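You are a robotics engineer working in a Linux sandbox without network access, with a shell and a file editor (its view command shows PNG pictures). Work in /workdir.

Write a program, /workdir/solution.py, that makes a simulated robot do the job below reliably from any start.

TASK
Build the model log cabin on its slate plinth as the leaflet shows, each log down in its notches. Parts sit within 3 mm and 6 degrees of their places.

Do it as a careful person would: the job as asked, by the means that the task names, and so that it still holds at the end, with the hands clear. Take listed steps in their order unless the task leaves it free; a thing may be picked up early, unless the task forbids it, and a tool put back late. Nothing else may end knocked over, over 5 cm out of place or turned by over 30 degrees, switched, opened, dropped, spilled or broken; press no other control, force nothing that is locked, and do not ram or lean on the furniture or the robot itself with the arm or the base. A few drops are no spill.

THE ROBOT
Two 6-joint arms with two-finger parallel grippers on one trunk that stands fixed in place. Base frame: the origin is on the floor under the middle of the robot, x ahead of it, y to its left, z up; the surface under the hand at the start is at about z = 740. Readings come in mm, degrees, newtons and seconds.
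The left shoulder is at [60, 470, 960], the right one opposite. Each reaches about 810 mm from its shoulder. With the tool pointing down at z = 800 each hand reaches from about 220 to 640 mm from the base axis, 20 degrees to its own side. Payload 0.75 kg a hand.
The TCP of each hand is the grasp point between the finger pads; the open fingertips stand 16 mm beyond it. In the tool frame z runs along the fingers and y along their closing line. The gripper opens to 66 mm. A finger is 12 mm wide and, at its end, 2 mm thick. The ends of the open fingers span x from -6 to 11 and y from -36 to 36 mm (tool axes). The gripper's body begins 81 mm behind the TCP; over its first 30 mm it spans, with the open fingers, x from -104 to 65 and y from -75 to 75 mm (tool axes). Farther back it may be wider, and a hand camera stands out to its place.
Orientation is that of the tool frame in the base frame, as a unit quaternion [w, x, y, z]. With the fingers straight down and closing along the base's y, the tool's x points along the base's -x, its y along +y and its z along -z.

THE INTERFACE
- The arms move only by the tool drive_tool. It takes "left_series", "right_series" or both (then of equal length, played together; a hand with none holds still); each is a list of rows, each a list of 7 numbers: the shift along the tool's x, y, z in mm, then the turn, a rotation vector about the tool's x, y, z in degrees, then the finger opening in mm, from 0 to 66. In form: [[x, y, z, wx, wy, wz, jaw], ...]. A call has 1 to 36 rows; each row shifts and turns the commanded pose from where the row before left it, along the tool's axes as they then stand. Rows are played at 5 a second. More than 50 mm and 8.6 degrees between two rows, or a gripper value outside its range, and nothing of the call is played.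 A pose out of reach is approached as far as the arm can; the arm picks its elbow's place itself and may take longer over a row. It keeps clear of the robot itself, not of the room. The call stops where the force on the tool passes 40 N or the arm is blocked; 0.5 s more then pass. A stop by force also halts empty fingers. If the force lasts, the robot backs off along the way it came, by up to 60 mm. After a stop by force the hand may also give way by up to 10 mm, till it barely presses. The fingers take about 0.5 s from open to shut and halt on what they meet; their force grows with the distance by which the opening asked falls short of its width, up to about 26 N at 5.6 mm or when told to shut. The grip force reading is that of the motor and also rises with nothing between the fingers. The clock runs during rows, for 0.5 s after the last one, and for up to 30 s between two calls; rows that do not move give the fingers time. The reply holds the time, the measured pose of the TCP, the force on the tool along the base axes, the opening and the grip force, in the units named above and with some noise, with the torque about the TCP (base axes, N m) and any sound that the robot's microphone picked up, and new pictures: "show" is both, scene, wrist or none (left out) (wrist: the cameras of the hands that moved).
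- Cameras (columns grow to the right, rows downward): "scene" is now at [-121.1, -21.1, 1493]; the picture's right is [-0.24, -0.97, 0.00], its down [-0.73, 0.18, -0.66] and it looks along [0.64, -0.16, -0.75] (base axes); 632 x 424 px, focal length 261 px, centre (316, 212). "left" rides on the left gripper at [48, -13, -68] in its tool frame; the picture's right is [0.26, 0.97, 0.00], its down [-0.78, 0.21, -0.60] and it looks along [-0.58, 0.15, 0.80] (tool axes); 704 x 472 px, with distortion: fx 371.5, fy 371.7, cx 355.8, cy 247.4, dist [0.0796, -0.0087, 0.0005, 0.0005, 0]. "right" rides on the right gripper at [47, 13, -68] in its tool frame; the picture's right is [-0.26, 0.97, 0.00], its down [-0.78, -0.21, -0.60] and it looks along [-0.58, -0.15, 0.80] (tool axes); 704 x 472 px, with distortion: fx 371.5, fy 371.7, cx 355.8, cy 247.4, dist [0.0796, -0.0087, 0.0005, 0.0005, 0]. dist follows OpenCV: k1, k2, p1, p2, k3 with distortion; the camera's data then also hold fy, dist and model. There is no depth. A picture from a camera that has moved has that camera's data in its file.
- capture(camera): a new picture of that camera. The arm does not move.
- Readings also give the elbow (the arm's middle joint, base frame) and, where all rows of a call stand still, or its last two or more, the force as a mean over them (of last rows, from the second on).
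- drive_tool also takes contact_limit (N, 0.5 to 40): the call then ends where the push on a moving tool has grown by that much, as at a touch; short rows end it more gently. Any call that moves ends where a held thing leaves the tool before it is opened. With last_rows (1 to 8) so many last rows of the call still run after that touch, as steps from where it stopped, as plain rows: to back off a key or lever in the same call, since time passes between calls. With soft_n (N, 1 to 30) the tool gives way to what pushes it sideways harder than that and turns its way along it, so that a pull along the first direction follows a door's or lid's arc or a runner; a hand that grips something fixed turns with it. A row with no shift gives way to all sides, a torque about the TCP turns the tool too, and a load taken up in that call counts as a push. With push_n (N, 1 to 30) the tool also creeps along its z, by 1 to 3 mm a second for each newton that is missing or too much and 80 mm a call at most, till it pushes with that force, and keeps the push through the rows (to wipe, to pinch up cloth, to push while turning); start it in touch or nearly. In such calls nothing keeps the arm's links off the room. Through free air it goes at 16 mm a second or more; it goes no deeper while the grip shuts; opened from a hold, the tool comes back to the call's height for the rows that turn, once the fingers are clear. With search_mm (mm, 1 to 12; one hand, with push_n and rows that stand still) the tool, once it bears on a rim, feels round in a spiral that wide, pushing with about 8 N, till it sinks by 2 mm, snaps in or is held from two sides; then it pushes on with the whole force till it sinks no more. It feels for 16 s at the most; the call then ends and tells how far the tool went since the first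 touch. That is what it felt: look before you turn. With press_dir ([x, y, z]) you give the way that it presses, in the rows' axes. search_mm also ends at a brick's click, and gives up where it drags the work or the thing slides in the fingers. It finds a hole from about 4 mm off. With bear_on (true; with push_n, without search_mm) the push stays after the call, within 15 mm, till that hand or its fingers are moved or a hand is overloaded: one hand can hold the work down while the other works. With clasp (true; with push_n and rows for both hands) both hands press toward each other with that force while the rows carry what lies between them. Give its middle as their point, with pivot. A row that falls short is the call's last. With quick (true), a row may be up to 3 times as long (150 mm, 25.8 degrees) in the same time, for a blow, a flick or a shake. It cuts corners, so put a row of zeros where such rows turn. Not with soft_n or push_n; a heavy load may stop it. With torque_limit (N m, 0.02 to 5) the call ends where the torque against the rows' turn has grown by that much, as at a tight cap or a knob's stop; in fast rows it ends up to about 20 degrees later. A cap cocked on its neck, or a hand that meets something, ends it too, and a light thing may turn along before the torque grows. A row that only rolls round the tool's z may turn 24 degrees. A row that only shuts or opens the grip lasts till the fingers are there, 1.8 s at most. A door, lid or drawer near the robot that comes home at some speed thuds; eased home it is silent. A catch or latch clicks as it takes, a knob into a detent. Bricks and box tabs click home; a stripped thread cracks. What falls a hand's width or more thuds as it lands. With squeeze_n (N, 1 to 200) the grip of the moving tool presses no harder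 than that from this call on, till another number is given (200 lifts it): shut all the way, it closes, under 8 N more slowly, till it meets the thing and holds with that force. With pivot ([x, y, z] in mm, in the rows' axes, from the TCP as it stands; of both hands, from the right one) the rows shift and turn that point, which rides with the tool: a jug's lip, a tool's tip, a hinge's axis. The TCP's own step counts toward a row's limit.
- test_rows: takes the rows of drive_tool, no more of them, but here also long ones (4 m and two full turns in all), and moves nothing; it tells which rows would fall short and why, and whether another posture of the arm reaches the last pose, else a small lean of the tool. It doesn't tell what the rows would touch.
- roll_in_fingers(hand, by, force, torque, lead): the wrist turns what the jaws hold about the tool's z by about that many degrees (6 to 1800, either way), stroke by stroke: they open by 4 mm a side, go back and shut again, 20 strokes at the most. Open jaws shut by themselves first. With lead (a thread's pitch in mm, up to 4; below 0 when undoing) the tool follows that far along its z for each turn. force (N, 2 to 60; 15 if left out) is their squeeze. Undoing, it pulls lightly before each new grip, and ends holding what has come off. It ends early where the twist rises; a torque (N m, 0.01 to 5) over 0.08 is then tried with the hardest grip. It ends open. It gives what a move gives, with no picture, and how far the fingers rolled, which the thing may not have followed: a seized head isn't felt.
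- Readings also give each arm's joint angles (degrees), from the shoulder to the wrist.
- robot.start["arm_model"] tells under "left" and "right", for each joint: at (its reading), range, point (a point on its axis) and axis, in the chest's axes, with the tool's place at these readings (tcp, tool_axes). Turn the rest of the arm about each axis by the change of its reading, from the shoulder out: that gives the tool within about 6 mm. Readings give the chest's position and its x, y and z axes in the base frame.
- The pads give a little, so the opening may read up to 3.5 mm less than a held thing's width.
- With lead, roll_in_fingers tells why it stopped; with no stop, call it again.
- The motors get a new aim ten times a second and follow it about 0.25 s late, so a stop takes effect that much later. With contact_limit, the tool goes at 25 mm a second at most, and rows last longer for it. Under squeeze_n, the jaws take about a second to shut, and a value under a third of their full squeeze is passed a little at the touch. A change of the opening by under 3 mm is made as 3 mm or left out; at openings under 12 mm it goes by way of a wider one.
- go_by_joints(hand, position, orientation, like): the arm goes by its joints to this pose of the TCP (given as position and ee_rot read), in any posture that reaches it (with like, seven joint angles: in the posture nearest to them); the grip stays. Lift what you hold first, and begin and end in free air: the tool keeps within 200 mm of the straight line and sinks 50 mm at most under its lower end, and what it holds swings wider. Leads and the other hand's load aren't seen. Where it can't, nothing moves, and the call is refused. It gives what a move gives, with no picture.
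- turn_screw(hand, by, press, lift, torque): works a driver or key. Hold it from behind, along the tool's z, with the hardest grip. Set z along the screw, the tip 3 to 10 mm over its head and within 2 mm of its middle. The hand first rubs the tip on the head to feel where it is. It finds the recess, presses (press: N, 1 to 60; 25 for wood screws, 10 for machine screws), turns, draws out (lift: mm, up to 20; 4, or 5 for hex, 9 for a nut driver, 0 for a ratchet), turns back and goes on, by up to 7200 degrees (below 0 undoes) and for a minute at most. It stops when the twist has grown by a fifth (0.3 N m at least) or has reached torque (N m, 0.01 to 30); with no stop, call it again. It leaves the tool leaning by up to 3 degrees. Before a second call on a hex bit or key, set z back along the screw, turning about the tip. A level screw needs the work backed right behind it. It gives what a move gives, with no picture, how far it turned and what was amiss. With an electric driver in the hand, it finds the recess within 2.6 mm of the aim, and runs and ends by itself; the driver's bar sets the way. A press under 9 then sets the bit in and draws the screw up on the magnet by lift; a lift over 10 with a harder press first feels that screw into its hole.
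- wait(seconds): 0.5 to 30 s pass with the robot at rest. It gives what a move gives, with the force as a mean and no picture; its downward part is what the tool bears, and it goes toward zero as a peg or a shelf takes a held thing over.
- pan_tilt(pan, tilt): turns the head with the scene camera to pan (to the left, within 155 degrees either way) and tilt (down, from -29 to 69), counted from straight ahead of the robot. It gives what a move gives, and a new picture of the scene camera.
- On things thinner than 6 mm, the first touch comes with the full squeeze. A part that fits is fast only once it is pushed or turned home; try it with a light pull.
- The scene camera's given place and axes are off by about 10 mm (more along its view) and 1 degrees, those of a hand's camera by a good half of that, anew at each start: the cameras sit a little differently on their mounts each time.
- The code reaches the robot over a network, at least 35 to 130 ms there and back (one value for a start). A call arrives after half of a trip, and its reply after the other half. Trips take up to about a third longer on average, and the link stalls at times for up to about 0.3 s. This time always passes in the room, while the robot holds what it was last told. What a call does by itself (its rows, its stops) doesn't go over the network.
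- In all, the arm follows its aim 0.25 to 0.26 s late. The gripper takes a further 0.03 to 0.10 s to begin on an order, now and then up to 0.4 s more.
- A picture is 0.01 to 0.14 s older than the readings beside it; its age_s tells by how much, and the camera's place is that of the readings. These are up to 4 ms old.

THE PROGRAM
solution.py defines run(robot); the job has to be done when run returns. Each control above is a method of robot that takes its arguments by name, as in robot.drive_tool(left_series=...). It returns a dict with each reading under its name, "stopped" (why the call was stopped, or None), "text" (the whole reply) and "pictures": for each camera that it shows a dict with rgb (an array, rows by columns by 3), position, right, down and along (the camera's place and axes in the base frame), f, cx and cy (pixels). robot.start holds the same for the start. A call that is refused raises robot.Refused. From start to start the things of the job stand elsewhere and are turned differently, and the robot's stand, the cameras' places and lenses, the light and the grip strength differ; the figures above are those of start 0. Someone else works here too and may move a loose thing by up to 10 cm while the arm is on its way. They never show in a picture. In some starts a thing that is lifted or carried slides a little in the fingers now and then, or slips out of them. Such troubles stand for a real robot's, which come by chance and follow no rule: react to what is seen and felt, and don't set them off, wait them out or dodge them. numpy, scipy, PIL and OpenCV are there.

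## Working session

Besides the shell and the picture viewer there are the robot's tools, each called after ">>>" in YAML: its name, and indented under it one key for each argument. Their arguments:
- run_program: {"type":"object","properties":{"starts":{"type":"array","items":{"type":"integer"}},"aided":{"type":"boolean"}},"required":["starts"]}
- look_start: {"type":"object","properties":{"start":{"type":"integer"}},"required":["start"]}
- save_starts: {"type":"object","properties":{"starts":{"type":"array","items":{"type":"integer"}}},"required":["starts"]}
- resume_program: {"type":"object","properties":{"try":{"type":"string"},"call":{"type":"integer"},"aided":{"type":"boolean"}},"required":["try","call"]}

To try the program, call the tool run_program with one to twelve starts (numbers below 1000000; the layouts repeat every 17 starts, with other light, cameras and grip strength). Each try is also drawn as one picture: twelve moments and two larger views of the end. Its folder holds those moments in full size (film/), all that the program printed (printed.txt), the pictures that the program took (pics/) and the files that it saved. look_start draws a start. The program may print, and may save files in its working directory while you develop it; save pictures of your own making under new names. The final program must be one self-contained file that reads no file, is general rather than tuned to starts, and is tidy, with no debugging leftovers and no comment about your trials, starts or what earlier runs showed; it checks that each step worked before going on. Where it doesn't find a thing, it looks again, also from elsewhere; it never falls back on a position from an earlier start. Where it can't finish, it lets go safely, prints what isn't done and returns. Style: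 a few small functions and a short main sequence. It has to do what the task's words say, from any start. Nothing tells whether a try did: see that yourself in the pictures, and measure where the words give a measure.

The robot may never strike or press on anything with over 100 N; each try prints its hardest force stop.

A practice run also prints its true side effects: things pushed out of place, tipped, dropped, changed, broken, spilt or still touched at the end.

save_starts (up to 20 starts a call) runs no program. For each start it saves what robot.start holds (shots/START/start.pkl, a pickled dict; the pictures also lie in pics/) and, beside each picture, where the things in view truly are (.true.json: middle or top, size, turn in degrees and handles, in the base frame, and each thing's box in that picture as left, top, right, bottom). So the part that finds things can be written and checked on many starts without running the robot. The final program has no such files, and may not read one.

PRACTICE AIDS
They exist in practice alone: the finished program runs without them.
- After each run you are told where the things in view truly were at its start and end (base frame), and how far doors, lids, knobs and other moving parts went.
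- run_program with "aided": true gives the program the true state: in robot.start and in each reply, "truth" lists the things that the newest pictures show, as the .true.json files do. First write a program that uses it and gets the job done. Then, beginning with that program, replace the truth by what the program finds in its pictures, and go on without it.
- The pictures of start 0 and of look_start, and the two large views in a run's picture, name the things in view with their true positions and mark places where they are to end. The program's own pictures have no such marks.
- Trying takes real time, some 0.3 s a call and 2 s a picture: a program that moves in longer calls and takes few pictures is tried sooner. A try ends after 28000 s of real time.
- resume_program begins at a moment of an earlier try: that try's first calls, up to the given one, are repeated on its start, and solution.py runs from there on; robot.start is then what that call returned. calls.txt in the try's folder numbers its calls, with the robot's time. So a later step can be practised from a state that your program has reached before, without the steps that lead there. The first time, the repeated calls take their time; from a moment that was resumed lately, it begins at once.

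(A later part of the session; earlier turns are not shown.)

```bash
cd /workdir/runs/016_start0 && cut -c1-200 out.txt | grep -v "explain\|sides\|creep" | sed 's/  */ /g' | head -120
```

```text
bearings [('right', 10), ('right', 12), ('right', 12), ('right', 9), ('left', 21), ('left', 19), ('left', 22), ('left', 24)]
survey plinth 0.81 | leaflet 0.79 | roof 0.76 | chimney 0.77 | door 0.71 | door holder 0.00 | flagpole 0.71 | pole holder 0.00 | long log 0.80 | long log 0.80 | short log 0.73 | gable 0.72 | long log 
survey plinth 0.81 | leaflet 0.78 | roof 0.76 | chimney 0.77 | door 0.71 | flagpole 0.72 | long log 0.80 | long log 0.80 | gable 0.72 | long log 0.77 | gable 0.75 | long log 0.80 | long log 0.76 | doo
STEP 0 short log call 61 time 115.8 cpu 48
plan right short log [ 440.87 -437.68 758.65] cost 1.1 grip 5 jaw 36 [ 3.98 36.75 105.54 -0.64 35.22 -84.28] [-0. -0. -1.]
 seen [-0.27 -1.21 -0. 0. -0. 0.18] call 64
 gap 18.7 19.7
 hold 0.73 [-0.65 -0.18 0.83 0.01 -0.53 0.01] vs nominal [-0.5 -0.06 -0.12 0.01 -0.59 0.24] call 80
 cabin ['0.82'] [-0.09 0.08 0.52 -0.05 -0.11 0.02 -0.01]
 hold 0.69 [-0.62 0.06 -0.09 -0.31 0.59 -0.05] vs nominal [-1.12 0.01 -0.2 -0.31 0. 0.19] call 88
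 target [-0.13 -0.01 -0.61 0.05 0.11 -0.02]
 cabin ['0.80'] [-0.14 -0.11 0.36 -0.05 -0.07 0.08 -0. ]
 hold 0.65 [ 0.07 0.04 -0.18 -0.14 0.05 -0.01] vs nominal [-1.05 0.05 -0.38 -0.44 0.05 0.18] call 93
 target [ 0.01 0.12 -0.43 0.05 0.07 -0.08]
 SHORT 0.1
 hold 0.61 [ 0.09 -0.01 -0.16 -0.06 0.23 -0.07] vs nominal [-0.96 0.04 -0.54 -0.5 0.28 0.11] call 110
INSPECT short log 0.79 0.79 [-0.02 0.8 0.32 -0.22 0.11 0.11] apart 1.0 call 122
STEP 1 short log call 123 time 207.7 cpu 54
plan right short log [ 388.93 -435.48 758.65] cost 1.1 grip 4 jaw 36 [ 5.02 30.87 117.36 -0.63 29.28 -83.59] [ 0. 0. -1.]
 seen [-0.53 -1. -0. -0. 0. -0.17] call 126
 gap 18.7 19.7
 hold 0.69 [-0.14 0.11 0.64 -0.32 -0.26 -0.03] vs nominal [-0.31 -0.03 -0.39 -0. -0.44 0.18] call 143
 cabin ['0.69', '0.67'] [-0.12 0.09 0.32 0.03 -0.14 0.1 0.1 ]
 hold 0.67 [-0.5 -0.01 0.11 -0. 0.44 -0.09] vs nominal [-0.81 -0.04 -0.28 -0.01 0. 0.08] call 148
 target [-0.17 -0.23 -0.43 -0.03 0.14 -0.1 ]
 cabin ['0.73', '0.31'] [-0.32 -0.05 0.08 0.16 -0.26 0.23 -0. ]
 hold 0.67 [-0. 0.05 -0.14 -0.17 -0.01 -0.02] vs nominal [-0.81 0.01 -0.42 -0.17 -0. 0.06] call 154
 target [-0.16 -0.41 -0.27 -0.16 0.26 -0.23]
 SHORT -0.5
 hold 0.60 [ 0.03 -0.03 -0.18 0.03 0.53 0.01] vs nominal [-0.78 -0.02 -0.59 -0.14 0.52 0.07] call 168
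INSPECT short log 0.78 0.78 [-0.68 1.04 0.09 -0.22 0.41 0.06] apart 1.3 call 181
STEP 2 long log call 182 time 275.8 cpu 58
plan right long log [327.95 121.94 758.65] cost 3.6 grip 9 jaw 36 [ 64.14 64.33 55.61 14.53 29.35 -27.25] [ 0.09 0.49 -0.87]
 seen [ 0.07 -2.86 1.44 -24.67 -136.45 1.09] call 185
plan right long log [273.13 160.88 758.65] cost 3.9 grip 9 jaw 36 [ 69.13 68.58 46.83 17.2 35.16 -33.84] [-0.01 0.5 -0.87]
 seen [ 1.19 -0.18 0. 0. -0. 0.05] call 188
 gap 18.7 19.7
 hold 0.45 [ 0.56 -0.19 -1.36 -0.52 0.04 0.23] vs nominal [ 0.89 0.26 -1.02 -0.13 0.02 0.22] call 204
 cabin ['0.76', '0.00', '0.56'] [ 0.51 -0.55 0.33 -0.04 -0.06 0.03 -0.05]
 hold 0.34 [-0.48 -0.03 -0.33 0.01 -0.96 0.09] vs nominal [ 0.41 0.23 -1.35 -0.12 -0.94 0.31] call 210
 target [-0.55 0.6 -0.28 0.04 0.06 -0.03]
 cabin ['0.76', '0.00', '0.44'] [ 0.61 -0.09 0.25 -0.04 -0.05 0.06 0.02]
 hold 0.42 [-0.39 0.09 0. -0.16 -0.55 -0.18] vs nominal [ 0.02 0.32 -1.35 -0.28 -1.49 0.13] call 217
 target [-0.58 0.12 -0.2 0.04 0.05 -0.06]
 SHORT 0.9
 hold 0.39 [ 0.33 -0. 0.03 -0.09 -0.43 0.15] vs nominal [ 0.35 0.32 -1.32 -0.37 -1.93 0.29] call 235
INSPECT long log 0.76 0.77 [-0.99 0.54 0.07 0.19 -0.09 -0.25] apart 1.4 call 246
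STEP 3 long log call 247 time 351.9 cpu 69
plan right long log [377.44 162.51 758.65] cost 7.9 grip 49 jaw 36 [ 57.92 72.51 38.8 22.24 42.68 -46.62] [-0.01 0.5 -0.87]
 seen [ 0.9 2.15 -1.87 0.83 -0.81 0.1 ] call 250
 gap 19.1 19.7
 hold 0.48 [0.81 1.03 2.63 1.39 1.99 1.25] vs nominal [ 4.56 -3.52 2.87 1.69 2.18 1.9 ] call 273
 cabin ['0.76', '0.53', '0.00', '0.62'] [ 0.27 -0.3 0.41 -0.01 0.08 0.13 -0.06]
 hold 0.51 [ 0.8 -0.01 -0.04 0.02 0.47 0.05] vs nominal [ 5.36 -3.52 2.83 1.72 2.64 1.94] call 278
 target [ 0.12 0.31 -0.38 0.01 -0.08 -0.13]
 cabin ['0.72', '0.73', '0.07', '0.40'] [ 0.18 -0.23 0.24 0.03 -0.04 0.19 0.08]
 hold 0.31 [ 1.33 0.03 -0.1 -0.08 0.53 0.1 ] vs nominal [ 6.68 -3.5 2.73 1.65 3.17 2.04] call 283
 target [ 0.16 0.2 -0.3 -0.03 0.04 -0.19]
 SHORT -2.2
 hold 0.33 [-1.07 0.18 -0.21 -0.02 0.96 0.21] vs nominal [ 5.62 -3.32 2.52 1.64 4.14 2.24] call 301
INSPECT long log 0.69 0.76 [-0.52 -1.89 3.54 0.45 0.07 2.38] apart 6.5 call 312
STEP 4 short log call 313 time 422.1 cpu 73
plan right short log [ 493.13 -439.47 758.65] cost 1.1 grip 5 jaw 36 [ 3.25 43.19 92.6 -0.64 41.73 -85.27] [ 0. 0. -1.]
 seen [-0.62 -1.68 0. 0. 0. -0.11] call 316
 gap 18.7 19.7
 hold 0.77 [-1.1 0.2 1.1 -0.03 -0.51 -0.03] vs nominal [-0.72 -0.12 2.03 0.21 -0.57 -0.04] call 332
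 cabin ['0.75', '0.32', '0.24', '0.20', '0.62'] [-0.06 -0.56 0.72 0.18 -0.11 0.01 0.02]
 hold 0.59 [-0.18 0.19 1.5 -0.09 1.18 0.02] vs nominal [-0.9 0.07 3.53 0.12 0.6 -0.02] call 339
 target [-0.16 0.2 -0.78 -0.18 0.11 -0.01]
 cabin ['0.75', '0.27', '0.00', '0.20', '0.60'] [-0.11 -0.7 0.43 0.16 -0.1 0.14 0. ]
 hold 0.59 [-0.26 -0.08 0.46 -0.12 0.13 0.07] vs nominal [-1.16 -0.01 3.99 0. 0.73 0.05] call 344
 target [-0.09 0.31 -0.49 -0.16 0.1 -0.14]
 SHORT 0.2
 hold 0.44 [ 0.02 -0.03 -0.12 0.05 0.58 -0.07] vs nominal [-1.14 -0.04 3.87 0.05 1.32 -0.02] call 355
INSPECT short log 0.80 0.80 [ 0.01 1.1 0.73 -0.45 1.72 0.06] apart 1.9 call 367
STEP 5 short log call 368 time 482.1 cpu 77
plan right short log [ 544.51 -441.34 758.65] cost 1.1 grip 5 jaw 36 [ 2.67 50.28 78.32 -0.64 48.91 -85.76] [-0. -0. -1.]
 seen [-0.27 -2.05 0. -0. 0. -0.04] call 371
 gap 18.7 19.7
 hold 0.70 [-1. 0.91 1.93 -0.06 -0.86 -0.04] vs nominal [-0.86 -0.21 1.24 -0.22 -0.74 0.01] call 389
 cabin ['0.72', '0.42', '0.36', '0.00', '0.70', '0.11'] [ 0.44 0.37 0.63 -0.04 0.04 0.04 0.15]
 hold 0.63 [-0.4 0.18 0.93 0.04 0.94 -0.03] vs nominal [-1.26 -0.03 2.17 -0.19 0.2 -0.02] call 396
 target [-0.37 -0.33 -0.6 0.04 -0.04 -0.04]
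 cabin ['0.79', '0.36', '0.32', '0.00', '0.72', '0.00'] [ 0.58 0.27 0.69 -0.04 0.08 0.11 0.09]
 hold 0.59 [-0.28 -0.01 0.18 -0.03 0.03 0.04] vs nominal [-1.54 -0.05 2.34 -0.21 0.23 0.02] call 401
 target [-0.46 -0.29 -0.63 0.04 -0.08 -0.11]
 SHORT 4.4
 hold 0.49 [ 1.11 0.02 -0.31 0.04 4.87 -0.2 ] vs nominal [-0.42 -0.03 2.03 -0.17 5.1 -0.18] call 414
INSPECT short log 0.78 0.78 [-2.01 2.69 4.9 -5.32 0.18 0.09] apart 11.5 call 427
STEP 6 long log call 428 time 547.0 cpu 80
plan left long log [328.03 119.08 760.09] cost 11.9 grip 115 jaw 36 [-57.41 50.3 78.28 3.01 50.74 40.4 ] [ 0.06 -0.03 -1. ]
 seen [ 2.08 1.83 -4.17 -7.25 -43.37 0.01] call 431
plan left long log [429.9 163.43 758.65] cost 12.1 grip 5 jaw 36 [-40.61 53.96 71.08 -0.01 57.2 48.57] [ 0. -0. -1.]
 seen [ 1.03 0.89 0. 0. -0. 0.15] call 494
 gap 18.7 19.7
 hold 0.78 [-0.1 0.59 -0.99 -0.16 -1.13 0.19] vs nominal [ 0.18 -0.21 -0.84 -0.01 -0.89 0.18] call 510
pass cost 17.9 grip 43 [ -47.67 49.63 99.75 -131.01 67.68 68.06] [ 44.78 49.77 107.25 118.52 78.97 -72.42] [310.06 -4.48 890.37]
 hold 0.59 [-0.09 0.06 0.52 0.26 -0.41 0.08] vs nominal [ 0.09 -0.15 -0.32 0.25 -1.29 0.26] call 512
 taker sees 0.55 [ 0.97 -0.94 0.17 0.69 0.57 -0.64] call 515
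 gap 19.1 19.7
 hold 0.43 [ 0.4 -0.3 0.22 0.32 -1.85 -0.19] vs nominal [ 0.67 0.35 -0.64 0.65 -1.75 -0.49] call 533
 cabin ['0.79', '0.00', '0.00', '0.00', '0.26', '0.68', '0.66'] [ 0.44 -1.08 0.28 0.25 -0.08 0.25 0.07]
 hold 0.73 [-0.01 -0.05 -0.48 -0.11 0.71 0.24] vs nominal [ 0.66 0.3 -1.13 0.54 -1.04 -0.25] call 537
 target [-0.36 0.51 -0.55 -0.25 0.08 -0.25]
 cabin ['0.77', '0.00', '0.23', '0.00', '0.21', '0.69', '0.74'] [ 0.51 -0.8 0.24 0.16 -0.04 0.21 0.07]
 hold 0.74 [-0.02 -0.02 0.02 0.08 0.05 0.03] vs nominal [ 0.65 0.28 -1.1 0.62 -0.99 -0.22] call 542
 target [-0.37 0.48 -0.4 -0.16 0.04 -0.21]
 SHORT -0.5
 hold 0.77 [ 0.25 -0.24 -0.96 -0.22 -1.3 0.3 ] vs nominal [ 0.9 0.04 -2.06 0.41 -2.29 0.09] call 553
INSPECT long log 0.81 0.81 [ 0.01 0.32 0.21 -0.39 0.04 -0.16] apart 0.7 call 565
STEP 7 long log call 566 time 651.2 cpu 87
plan right long log [330.11 120.91 755.92] cost 4.2 grip 9 jaw 36 [ 64.81 64.32 56.19 9.73 27.9 -23.77] [ 0.13 0.48 -0.87]
 seen [-0.08 0.16 1.13 1.83 0.68 0.43] call 569
 gap 19.1 19.7
 hold 0.06 [ 0.4 -0.03 -0.35 0.07 0. 0. ] vs nominal [ 2.33 -4.85 0.47 0.38 -0.26 0.38] call 595
 cabin ['0.77', '0.00', '0.59', '0.00', '0.01', '0.00', '0.24', '0.50'] [-0.04 -0.45 0.56 -0.06 -0.06 0.01 -0.05]
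 hold 0.14 [ 0.69 -0.06 0.13 -0.02 0.24 -0.17] vs nominal [ 3.02 -4.9 0.6 0.36 -0.02 0.2 ] call 599
 target [-0.03 0.53 -0.49 0.06 0.06 -0.01]
 cabin ['0.78', '0.00', '0.52', '0.00', '0.04', '0.00', '0.00', '0.44'] [ 0.06 -0.61 0.61 -0.12 0.07 -0.06 -0.07]
 hold 0.14 [ 2.01 0. 0.03 -0.15 2.8 -0.04] vs nominal [ 5.02 -4.9 0.63 0.22 2.78 0.16] call 604
```

```bash
cd /workdir; ls; ls src dev runs; wc -l src/*.py
```

```text
dev
pics
runs
shots
solution.py
src
start0
dev:
X_left.pkl
X_right.pkl
ba.py
ba0.pkl
ba1.pkl
base0.py
c13.pkl
core.py
dv.py
exp2.py
exp3.py
fake.py
ikfit.py
jt.py
m0.png
m1.png
m2.png
off.py
shapes0.py
shapes1.py
surv.py
t1.py
t10.py
t11.py
t12.py
t13.py
t14.py
t15.py
t16.py
t17.py
t18.py
t19.py
t2.py
t3.py
t4.py
t5.py
t6.py
t7.py
t8.py
t9.py
v.png
v1.png
vw.py

runs:
002_start1
003_start0
004_start0
005_start0
005_start1
006_start1
007_start0
008_start0
009_start10
009_start11
009_start13
009_start3
009_start6
009_start8
010_start8
011_start0
012_start0
012_start1
013_start0
014_start0
014_start1
015_start0
015_start1
016_start0

src:
a_geometry.py
b_parts.py
build.py
c_arm.py
d_pictures.py
e_bench.py
f_finding.py
g_planning.py
h_skills.py
i_main.py
x_arm0.py
x_exp4.py
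x_exp5.py
x_exp6.py
x_exp7.py
x_rec.py
   57 src/a_geometry.py
  205 src/b_parts.py
   15 src/build.py
  168 src/c_arm.py
  304 src/d_pictures.py
   95 src/e_bench.py
  174 src/f_finding.py
   95 src/g_planning.py
  137 src/h_skills.py
   54 src/i_main.py
   64 src/x_arm0.py
   34 src/x_exp4.py
   17 src/x_exp5.py
    9 src/x_exp6.py
   21 src/x_exp7.py
   33 src/x_rec.py
 1482 total
```

```bash
cd /workdir/src; cat a_geometry.py b_parts.py c_arm.py
```

```text
"""Builds the model log cabin from the parts on the table, guided by the hand cameras. Units: mm and degrees."""
import itertools
from functools import cache, cached_property

import cv2
import numpy as np
from numpy.linalg import inv, norm
from scipy.linalg import block_diag
from scipy.spatial import ConvexHull
from scipy.spatial.distance import cdist
from scipy.spatial.transform import Rotation

X, Y, Z = np.eye(3)


class Failed(Exception):
    """A step did not work."""


# ---------------------------------------------------------------- geometry

def unit(v):
    return v / np.maximum(norm(v, axis=-1, keepdims=True), 1e-9)


def rot(v):
    return Rotation.from_rotvec(np.radians(v).reshape(-1, 3)).as_matrix().reshape(np.shape(v) + (3,))


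def pose(p=(0, 0, 0), R=np.eye(3)):
    T = np.zeros(np.broadcast_shapes(np.shape(p)[:-1], R.shape[:-2]) + (4, 4))
    T[..., :3, :3], T[..., :3, 3], T[..., 3, 3] = R, p, 1
    return T


def turn(v):
    return pose(R=rot(v))


def apply(T, p):
    return np.asarray(p) @ np.swapaxes(T[..., :3, :3], -1, -2) + (T[..., None, :3, 3] if np.ndim(p) > 1 else T[..., :3, 3])


def nudge(T, d):
    """T shifted by d[:3] and turned by d[3:6] about its own origin."""
    return pose(T[..., :3, 3] + d[..., :3], rot(d[..., 3:6]) @ T[..., :3, :3])


def offset(A, B):
    """The nudge that takes B to A."""
    R = A[..., :3, :3] @ np.swapaxes(B[..., :3, :3], -1, -2)
    return np.concatenate([A[..., :3, 3] - B[..., :3, 3], Rotation.from_matrix(R).as_rotvec(degrees=True)], -1)


def meet(eye, rays, height):
    """Where rays from the eye come down to a height."""
    return eye + rays * ((height - eye[2]) / np.minimum(rays[..., 2], -1e-3))[..., None]


# ---------------------------------------------------------------- the kit

TABLE, TRAY_TOP = 740., 749.3
WOOD, LOG, SLATE, WHITE, PAPER, GREY, PALE, RED, GREEN, GOLD, BLUE, BLACK, MASK = range(13)
# For each paint: log(red / green), log(green / blue), the spread of these, and its usual brightness.
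PAINT = np.array([[.22, .32, .07, 150], [.48, .33, .09, 130], [-.05, .03, .05, 105], [.02, .03, .05, 200],
                  [.02, .01, .05, 210], [-.02, -.04, .05, 100], [-.02, -.02, .05, 130], [.72, .17, .13, 90],
                  [-.3, .25, .1, 85], [.2, 1., .3, 140], [-.4, -.55, .25, 80], [.02, .03, .15, 35],
                  [.02, .03, .15, 35]], np.float32)
PAD = np.array([3.3, 0, 9.])  # where a part sits between the fingers, in the tool frame


class Shape:
    """A union of painted convex pieces, each given by its corners."""

    def __init__(self, pieces):
        self.pieces = [(paint, ConvexHull(corners)) for paint, corners in pieces]
        self.paints = np.array([paint for paint, _ in pieces])
        self.corners = np.vstack([corners for _, corners in pieces])
        self.low, self.high = self.corners.min(0), self.corners.max(0)
        self.size = norm(self.high - self.low)
        self.faces = [h.equations[np.unique(h.equations.round(3) + 0., axis=0, return_index=True)[1]]
                      for _, h in self.pieces]
        self.starts = np.cumsum([0] + [len(f) for f in self.faces[:-1]])
        self.planes = np.vstack(self.faces).astype(np.float32)

    def distances(self, p):
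        """How far the points lie outside each piece."""
        return np.maximum.reduceat(p @ self.planes[:, :3].T + self.planes[:, 3], self.starts, 1)

    def paint_at(self, p):
        d = self.distances(p)
        return np.where(d.min(1) < 1e-3, self.paints[d.argmin(1)], -1)

    @cached_property
    def edges(self):
        """Points along the edges that can show, and the edges' directions there."""
        points, ways = [], []
        for (_, hull), faces in zip(self.pieces, self.faces):
            on = np.abs(hull.points @ faces[:, :3].T + faces[:, 3]) < 1e-3
            for i, j in zip(*np.nonzero(np.triu(on.T.astype(int) @ on, 1) > 1)):
                a, b = max(itertools.combinations(hull.points[on[:, i] & on[:, j]], 2), key=lambda e: norm(e[0] - e[1]))
                n = int(min(norm(b - a) / 2 + .4, 12 + norm(b - a) / 8))
                points += [a + (b - a) * (s + .5) / n for s in range(n)]
                ways += [unit(b - a)] * n
        points, ways = np.array(points), np.array(ways)
        side = .2 * unit(np.cross(ways, [.31, .57, .76]))
        ring = np.array([self.paint_at(points + np.cos(t) * side + np.sin(t) * np.cross(ways, side))
                         for t in np.arange(24) * np.pi / 12])
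        air = (ring < 0).sum(0)
        shows = (air > 0) & ((air != 12) | (np.where(ring < 0, 99, ring).min(0) != ring.max(0)))
        return points[shows], ways[shows]

    @cached_property
    def skin(self):
        """Points spread over the surface in random order, with their normals and paints."""
        rng = np.random.default_rng(0)
        corners = np.vstack([h.points[h.simplices] for _, h in self.pieces])
        normals = np.vstack([h.equations[:, :3] for _, h in self.pieces])
        paints = np.concatenate([[paint] * len(h.simplices) for paint, h in self.pieces])
        area = norm(np.cross(corners[:, 1] - corners[:, 0], corners[:, 2] - corners[:, 0]), axis=1)
        share = area / np.sqrt(np.bincount(paints, area)[paints]) * (paints != MASK)
        k = rng.choice(len(area), 4000, p=share / share.sum())
        points = np.einsum('nk,nkc->nc', rng.dirichlet([.7] * 3, len(k)), corners[k])
        bare = np.flatnonzero(self.paint_at(points + .3 * normals[k]) < 0)[:600]
        return points[bare], normals[k[bare]], paints[k[bare]]

    def cast(self, T, rays):
        """Depth, paint and normal of the first surface on each ray; T is the pose in the camera's frame."""
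        normals = (self.planes[:, :3] @ T[:3, :3].T).astype(np.float32)
        slope = rays.astype(np.float32) @ normals.T + np.float32(1e-12)
        t = (normals @ T[:3, 3] - self.planes[:, 3]).astype(np.float32) / slope
        front = np.where(slope < 0, t, -np.inf)
        enter = np.maximum.reduceat(front, self.starts, 1)
        leave = np.minimum.reduceat(np.where(slope < 0, np.inf, t), self.starts, 1)
        enter[(enter > leave) | (enter < 0)] = np.inf
        depth = enter.min(1)
        return depth, self.paints[enter.argmin(1)], normals[(front == depth[:, None]).argmax(1)]


class Kind(Shape):
    """A sort of thing: how many there are, the paint it is spotted by, the ways it can rest and the turns that leave it
    looking the same, how it can be gripped, and how deep it goes into its seat."""

    def __init__(self, name, count, paint, pieces, rests=(), alike=(), grips=(), entry=0):
        super().__init__(pieces)
        self.name, self.count, self.paint, self.grips, self.entry = name, count, paint, grips, entry
        self.rests, self.alike = rot([0 * Z, *rests]), turn([0 * Z, *alike])
        if grips:
            tools, self.widths, self.costs = map(np.array, zip(*grips))
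            self.tools = self.alike[:, None] @ tools


def grips(points, width, leans, about=(0, 0, 0), cost=0.):
    """Tool pose in a part's frame, width and cost of grips from above that close along y, lean about that line and are
    then turned by about."""
    return [(pose(point, rot(about) @ rot(lean * Y) @ rot(spin * Z) @ rot(180 * Y)) @ pose(-PAD), width, cost)
            for point in points for lean in leans for spin in (0, 180)]


def box(x, y, z):
    return np.array(list(itertools.product(*[v if np.ndim(v) else (-v, v) for v in (x, y, z)])), float)


def lathe(radii, heights):
    return np.array([(r * np.cos(t), r * np.sin(t), z) for r, z in np.broadcast(radii, heights)
                     for t in np.arange(12) * np.pi / 6])


def frame(paint, outer, inner, z, at=(0, 0, 0)):
    walls = box(outer[0], (inner[1], outer[1]), z), box((inner[0], outer[0]), inner[1], z)
    return [(paint, wall * [s, s, 1] + at) for wall in walls for s in (1, -1)]


def between_notches(half, notch):
    return (-half, -notch - 10.6), (10.6 - notch, notch - 10.6), (notch + 10.6, half)


def log(half, notch, at=(0, 0, 0)):
    ribs = [np.vstack([box(x, 8.85, [s * 5.]), box(x, 4.5, [s * 9.35])])
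            for x in between_notches(half, notch) for s in (1, -1)]
    return [(LOG, piece + at) for piece in [np.vstack([box(half, 9.85, 4), box(half, 8.85, 5)]), *ribs]]


def log_kind(name, count, half, notch):
    holds = [grip for x in (0, notch - 21, 21 - notch) for roll in (0, 45, 90, 135)
             for grip in grips([x * X], 19.7, range(-30, 31, 15), roll * X, cost=3. * (x != 0))]
    return Kind(name, count, LOG, log(half, notch), [45 * X, 90 * X, 135 * X], [180 * X, 180 * Y, 180 * Z], holds, 9)


def gable():
    feet = [box(x, 9.65, (0, 4.3)) for x in between_notches(62.5, 40.15)]
    side = np.vstack([box([10.8], 9.65, (4.3, 44.7)), box([62.5], 9.65, (4.3, 13.5))])
    return [(LOG, piece) for piece in [box(10.8, 9.65, (4.3, 28.9)), side, side * [-1, 1, 1], *feet]]


def roof():
    side = np.vstack([box(90.2, [0], (43.9, 47.9)), box(90.2, [70.2], [4.3]), box(90.2, [68.5], [0])])
    return [(GREY, side), (GREY, side * [1, -1, 1]), (RED, box((-90, 31.8), 5.7, (43.9, 62.8))),
            (PALE, box(11.5, 11.5, (38, 48.9)) + 52 * X), *frame(PALE, (16.1, 16.1), (11.5, 11.5), (38, 60.8), 52 * X)]


def flagpole():
    bands = (WHITE, 0, 92.1), (GOLD, 92.1, 103.7), (BLUE, 103.7, 116.3), (WHITE, 116.3, 124)
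    ball = np.radians(range(-75, 76, 30))
    return [(paint, lathe(4.15, z)) for paint, *z in bands] + [(GOLD, lathe(4.9 * np.cos(ball), 126.9 + 4.9 * np.sin(ball)))]


def plinth():
    return [(SLATE, box(120, (-107.2, 82.6), (3.5, 16.2))), *log(80, 58, (0, 40.15, SILL)), *log(80, 58, (0, -40.15, SILL)),
            (WHITE, lathe(11.2, (16.2, 34.8)) + SOCKET), (BLACK, lathe(4.4, (34, 34.82)) + SOCKET),
            *frame(WHITE, (21.5, 7.7), (17.5, 3.5), (16.2, 26.6), SLOT), (WHITE, box(21.4, (-80.6, -66.4), (16.2, 21.6)))]


def finger(side, gap=0):
    def section(z, back, strut):
        middle, half, face = 3.61 - .077 * (16 - z), 4.8 + .282 * (16 - z), .1 * (15 - z)
        return box((middle + strut * half, middle + strut * (half - 9.6)), (face, back), [z])
    struts = [(BLACK, np.vstack([section(z, back, s) for z, back in ((15.64, 2.1), (-29.85, 21.75), (-42, 26.2))]))
              for s in (1, -1)]
    knuckle = np.vstack([box((-x, x), (2, 28), [z]) for x, z in ((21, -36), (30, -46), (34, -55), (34, -66), (28, -82))])
    return [(paint, (piece + gap / 2 * Y) * [1, side, 1]) for paint, piece in [*struts, (MASK, knuckle)]]


# The plinth's frame lies on the table under the middle of the cabin; the door faces -y.
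SILL, COURSE, SOCKET, SLOT = 16.65, 10., np.array([-97.1, -84.4, 0]), np.array([0, -58.7, 0])
PLINTH = Kind('plinth', 1, SLATE, plinth())
LEAFLET = Kind('leaflet', 1, PAPER, [(PAPER, np.vstack([box((0, 3), 210, [0]), box((148, 151), 210, [259])])),
                                     (MASK, np.vstack([box((3, 178), 210, [0]), box([151], 210, [259])]))])
LONG = log_kind('long log', 7, 80, 58)
SHORT = log_kind('short log', 6, 62.5, 40.15)
GABLE = Kind('gable', 2, LOG, gable(), [90 * X], [180 * Z], entry=9,
             grips=grips([19 * Z], 19.3, range(-30, 31, 15)) + grips([14.5 * Z], 28.9, [0], 90 * X, cost=3)
             + grips([(32, 0, 17), (-32, 0, 17)], 19.3, range(0, 360, 30), cost=3))
ROOF = Kind('roof', 1, RED, roof(), entry=20, grips=grips([(2, 0, 56)], 11.4, range(-30, 31, 15)))
DOOR = Kind('door', 1, GREEN, [(GREEN, box(16.7, 2.86, (0, 57.5))), (WHITE, box(9.3, 2.9, (35, 51)))], [90 * X], [180 * Z],
            entry=11, grips=grips([48 * Z], 33.4, range(-60, 61, 10), 90 * Z) + grips([(0, 4.5, 40)], 33.4, [90], 90 * Z, 3)
            + grips([50 * Z], 5.7, range(-60, 61, 20)) + grips([10 * Z], 5.7, range(90, 271, 30), cost=2))
CHIMNEY = Kind('chimney', 1, RED, [(RED, box(10.9, 10.9, (0, 43.5))), (WHITE, box(13, 13, (43.5, 47)))], [87 * X],
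               [a * Z for a in (90, 180, 270)], entry=12,
               grips=grips([44 * Z], 26, range(-90, 91, 15)) + grips([12 * Z], 21.8, range(60, 301, 30), cost=2))
FLAGPOLE = Kind('flagpole', 1, BLUE, flagpole(), [90 * X], [a * Z for a in range(20, 360, 20)], entry=19,
                grips=grips([70 * Z, 108 * Z], 8.2, range(0, 121, 15)))
STANDS = {DOOR: Kind('door holder', 0, WOOD, frame(MASK, (22.8, 8.7), (19, 5), (0, 10.2))),
          FLAGPOLE: Kind('pole holder', 0, WOOD, frame(MASK, (14, 14), (5, 5), (0, 19.5)))}
KINDS = [PLINTH, LEAFLET, ROOF, CHIMNEY, DOOR, FLAGPOLE, GABLE, LONG, SHORT]
FINGERS = {side: Shape(finger(side)) for side in (1, -1)}
PALM = Shape([(BLACK, box(38, 75, (-112, -81))), (BLACK, box((-104, 65), 32, (-230, -81)))])


def leaflet_steps():
    """The parts in the leaflet's order, each with its pose in the plinth's frame."""
    steps = []
    for course in (1, 3, 5):
        steps += [(SHORT, pose((x, 0, SILL + course * COURSE), rot(90 * Z))) for x in (58, -58)]
        steps += [(LONG, pose((0, y, SILL + (course + 1) * COURSE))) for y in (40.15, -40.15)]
    eaves = SILL + 6 * COURSE + .7
    return steps + [(DOOR, pose(SLOT + 16.2 * Z)), *[(GABLE, pose((x, 0, eaves), rot(90 * Z))) for x in (58, -58)],
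                    (LONG, pose((eaves + 33.9) * Z)), (ROOF, pose((eaves + 7.4) * Z)),
                    (CHIMNEY, pose((52, 0, eaves + 56.3))), (FLAGPOLE, pose(SOCKET + 16.2 * Z))]


STEPS = leaflet_steps()


# ---------------------------------------------------------------- the arms

LOWEST, HIGHEST = np.array([-170, -60, 18, -165, 12, -168]), np.array([170, 76, 160, 165, 120, 168])
BACKLASH = np.array([.5, 1.2, .6, .2, .2, .3])  # what a joint's aim must move before the joint turns back
BODY = np.array([(x, y, -99, 23) for x in (-20, 20) for y in range(-58, 59, 29)]
                + [(50, -8, -76, 24), (50, 8, -76, 24), (-50, 0, -112, 35), (-78, 0, -108, 35), (-70, 0, -140, 35),
                   (0, 0, -135, 48), (0, 0, -170, 48), (0, 0, -205, 45)])


def hand_balls(gap):
    """Balls (x, y, z, radius) in the tool frame that cover the hand."""
    balls = []
    for back in (1.2, 4, 8, 13, 20, 29, 40, 54, 70, 86):
        radius, half = min(1.05 + .215 * back, 14), 5.5 + .282 * back
        balls += [(3.3 - .05 * back + x * (half - .8 * radius), y * (gap / 2 + radius), 16 - back, radius)
                  for x in (-1, 0, 1) for y in (-1, 1)]
    return np.vstack([balls, BODY])


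def strain(q):
    """What a posture costs: more near full stretch or a straight wrist, infinite beyond the joints' ranges."""
    cost = (np.maximum(55 - q[..., 2], 0) / 15) ** 2 + (np.maximum(30 - q[..., 4], 0) / 15) ** 2 + (q[..., 5] / 160) ** 6
    return np.where(((q > LOWEST) & (q < HIGHEST)).all(-1), cost, np.inf)


class Arm:
    """One arm. q holds the joint angles as read and aim as commanded; error is what the pictures have taught about
    the arm's base, the zeros of its joints and the camera's mount."""

    def __init__(self, robot, name):
        self.robot, self.name = robot, name
        model = robot.start['arm_model'][name]
        points = np.vstack([np.array(model['point'])[[1, 3, 5]], model['tcp']])
        self.shoulder = points[0] + robot.start['chest position']
        self.lengths = norm(np.diff(points, axis=0), axis=1)
        self.error, self.load, self.hold = np.zeros(18), None, None
        self.jaw, self.way = 66., np.zeros(6)
        self.read(robot.start)
        self.aim = self.q
        self.mount = inv(self.pose) @ camera_pose(robot.start['pictures'][name])
        self.colours, self.balance = [], None
        self.home = self.ik(pose((340, .68 * self.shoulder[1], 980), rot(180 * Y)))

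    def elbow_and_wrist(self, q):
        a = np.radians(q)[..., None]
        out = np.cos(a[..., 0, :]) * X + np.sin(a[..., 0, :]) * Y
        upper, fore = (np.sin(t) * out + np.cos(t) * Z for t in (a[..., 1, :], a[..., 1, :] + a[..., 2, :]))
        elbow = self.shoulder + self.lengths[0] * upper
        return elbow, elbow + self.lengths[1] * fore

    def fk(self, q):
        wrist = Rotation.from_euler('XYX', q[..., 3:], degrees=True).as_matrix()
        R = rot(q[..., :1] * Z) @ rot((q[..., 1:2] + q[..., 2:3] - 90) * Y) @ wrist @ rot(90 * Y)
        return pose(self.elbow_and_wrist(q)[1] + self.lengths[2] * R[..., 2], R)

    def ik(self, T):
        upper, fore, hand = self.lengths
        w = T[..., :3, 3] - hand * T[..., :3, 2] - self.shoulder
        bend = np.arccos(np.clip(((w ** 2).sum(-1) - upper ** 2 - fore ** 2) / (2 * upper * fore), -1, 1))
        lean = np.arctan2(norm(w[..., :2], axis=-1), w[..., 2]) - np.arctan2(fore * np.sin(bend), upper + fore * np.cos(bend))
        q = np.degrees(np.stack([np.arctan2(w[..., 1], w[..., 0]), lean, bend], -1))
        R = rot((90 - q[..., 1:2] - q[..., 2:]) * Y) @ rot(-q[..., :1] * Z) @ T[..., :3, :3] @ rot(-90 * Y)
        wrist = [np.arctan2(R[..., 1, 0], -R[..., 2, 0]), np.arccos(np.clip(R[..., 0, 0], -1, 1)),
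                 np.arctan2(R[..., 0, 1], R[..., 0, 2])]
        return np.concatenate([q, np.degrees(np.stack(wrist, -1))], -1)

    def base(self, error):
        return nudge(pose(self.shoulder), error) @ pose(-self.shoulder)

    def camera(self, q, error):
        return self.base(error) @ self.fk(q + error[..., 6:12]) @ nudge(np.eye(4), error[..., 12:]) @ self.mount

    def tool(self, q):
        """Where the tool truly is at these readings."""
        return self.base(self.error) @ self.fk(q + self.error[6:12])

    def solve(self, T):
        """The readings at which the tool truly is at T."""
        return self.ik(inv(self.base(self.error)) @ T) - self.error[6:12]

    @property
    def eye(self):
        return nudge(np.eye(4), self.error[12:]) @ self.mount

    @property
    def pose(self):
        return self.tool(self.q)

    def balls(self, q, gap, loaded=False):
        """Centres, for each posture, and radii of balls that cover the hand, the forearm and maybe the load."""
        hand = hand_balls(gap)
        if loaded and self.load:
            hand = np.vstack([hand, np.c_[apply(self.hold, self.load.kind.skin[0][:150]), np.full(150, 2)]])
        forearm = np.linspace(*self.elbow_and_wrist(q), 7, axis=-2)[..., 1:-1, :]
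        return np.concatenate([apply(self.tool(q), hand[:, :3]), forearm], -2), np.r_[hand[:, 3], [40] * 5]

    def read(self, reply):
        facing = Rotation.from_quat(np.roll(reply[self.name + '_ee_rot'], -1)).as_matrix()
        self.q = self.ik(pose(reply[self.name + '_position'], facing))
        self.gap = reply[self.name + '_finger_gap']
        if self.load:
            self.load.T = self.pose @ self.hold

    def ramp(self, postures, stride=40):
        """Steps, each short enough for one row, from the present aim through these postures."""
        path = []
        for a, b in zip([self.aim, *postures], postures):
            T = self.fk(np.linspace(a, b, 11))
            step = 10 * norm(offset(T[1:], T[:-1]).reshape(-1, 2, 3), axis=2).max(0)
            path += list(np.linspace(a, b, 2 + int(max(step[0] / stride, step[1] / 8, np.abs(b - a).max() / 10)))[1:])
        return path

    def rows(self, path):
        T = self.fk(np.array([self.aim, *path]))
        steps = offset(inv(T[:-1]) @ T[1:], np.eye(4)).round(5)
        return {self.name + '_series': np.c_[steps, np.full(len(path), self.jaw)].tolist()}

    def play(self, path):
        """Drives along a path of postures."""
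        for first in range(0, len(path), 36):
            leg, before = path[first:first + 36], self.q
            reply = self.robot.drive_tool(**self.rows(leg))
            self.read(reply)
            moved = self.q - before if len(leg) < 5 else leg[-1] - leg[-4]
            self.way = np.where(np.abs(moved) > .15, np.sign(moved), self.way)
            self.aim = self.q if reply['stopped'] else leg[-1]
            if reply['stopped']:
                raise Failed(f'the {self.name} arm stopped: {reply["stopped"]}')

    def move(self, postures, stride=40):
        self.play(self.ramp(postures, stride) + [postures[-1]])

    def set_jaw(self, gap):
        self.jaw = float(np.clip(gap, 0, 66))
        self.play([self.aim] * 2)

    def resync(self):
        """Makes sure that the robot's aim is the one reckoned here, which a stop leaves in doubt."""
        T = self.fk(self.aim)
        self.read(self.robot.go_by_joints(hand=self.name, position=T[:3, 3].tolist(),
                                          orientation=np.roll(Rotation.from_matrix(T[:3, :3]).as_quat(), 1).tolist()))

    def allows(self, postures):
        """Whether the robot would go through these postures without meeting itself."""
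        path = self.ramp(postures)
        return not any('fall short' in key for key in self.robot.test_rows(**self.rows(path[::-len(path) // 30][::-1])))

    def to_go(self, goal, way, point):
        """How far a point of the tool has yet to go along the way, and the nudge that would bring it into line."""
        off = offset(goal @ pose(point), self.pose @ pose(point))
        return off[:3] @ way, off - np.r_[(off[:3] @ way) * way, 0, 0, 0]

    def creep(self, step, off, point):
        """One short step that also makes up for a part of the nudge off. Friction holds the big joints back, so
        they are given their slack on turning back, and small errors are left to the wrist."""
        aim = self.tool(self.aim) @ pose(point)
        onward = self.solve(pose(step) @ aim @ pose(-point)) - self.aim
        back = (onward * self.way < 0) & (np.abs(onward) > .03 * norm(step) + .05)
        self.way = np.where(back, -self.way, self.way)
        lever, axis = aim[:3, 3] - self.elbow_and_wrist(self.aim)[1], aim[:3, 2]
        spin = (off[3:] @ axis) * axis
        tilt = unit(off[3:] - spin) * max(norm(off[3:] - spin) - .6, 0)
        lean = .7 * np.degrees(np.cross(lever, off[:3])) / (lever @ lever)
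        mend = .75 * off if norm(off[:3]) > 2.2 else .45 * np.r_[off[:3], spin + tilt + lean]
        aim = nudge(pose(step) @ aim, mend) @ pose(-point)
        self.play(self.ramp([self.solve(aim) + back * self.way * BACKLASH], 8))
```

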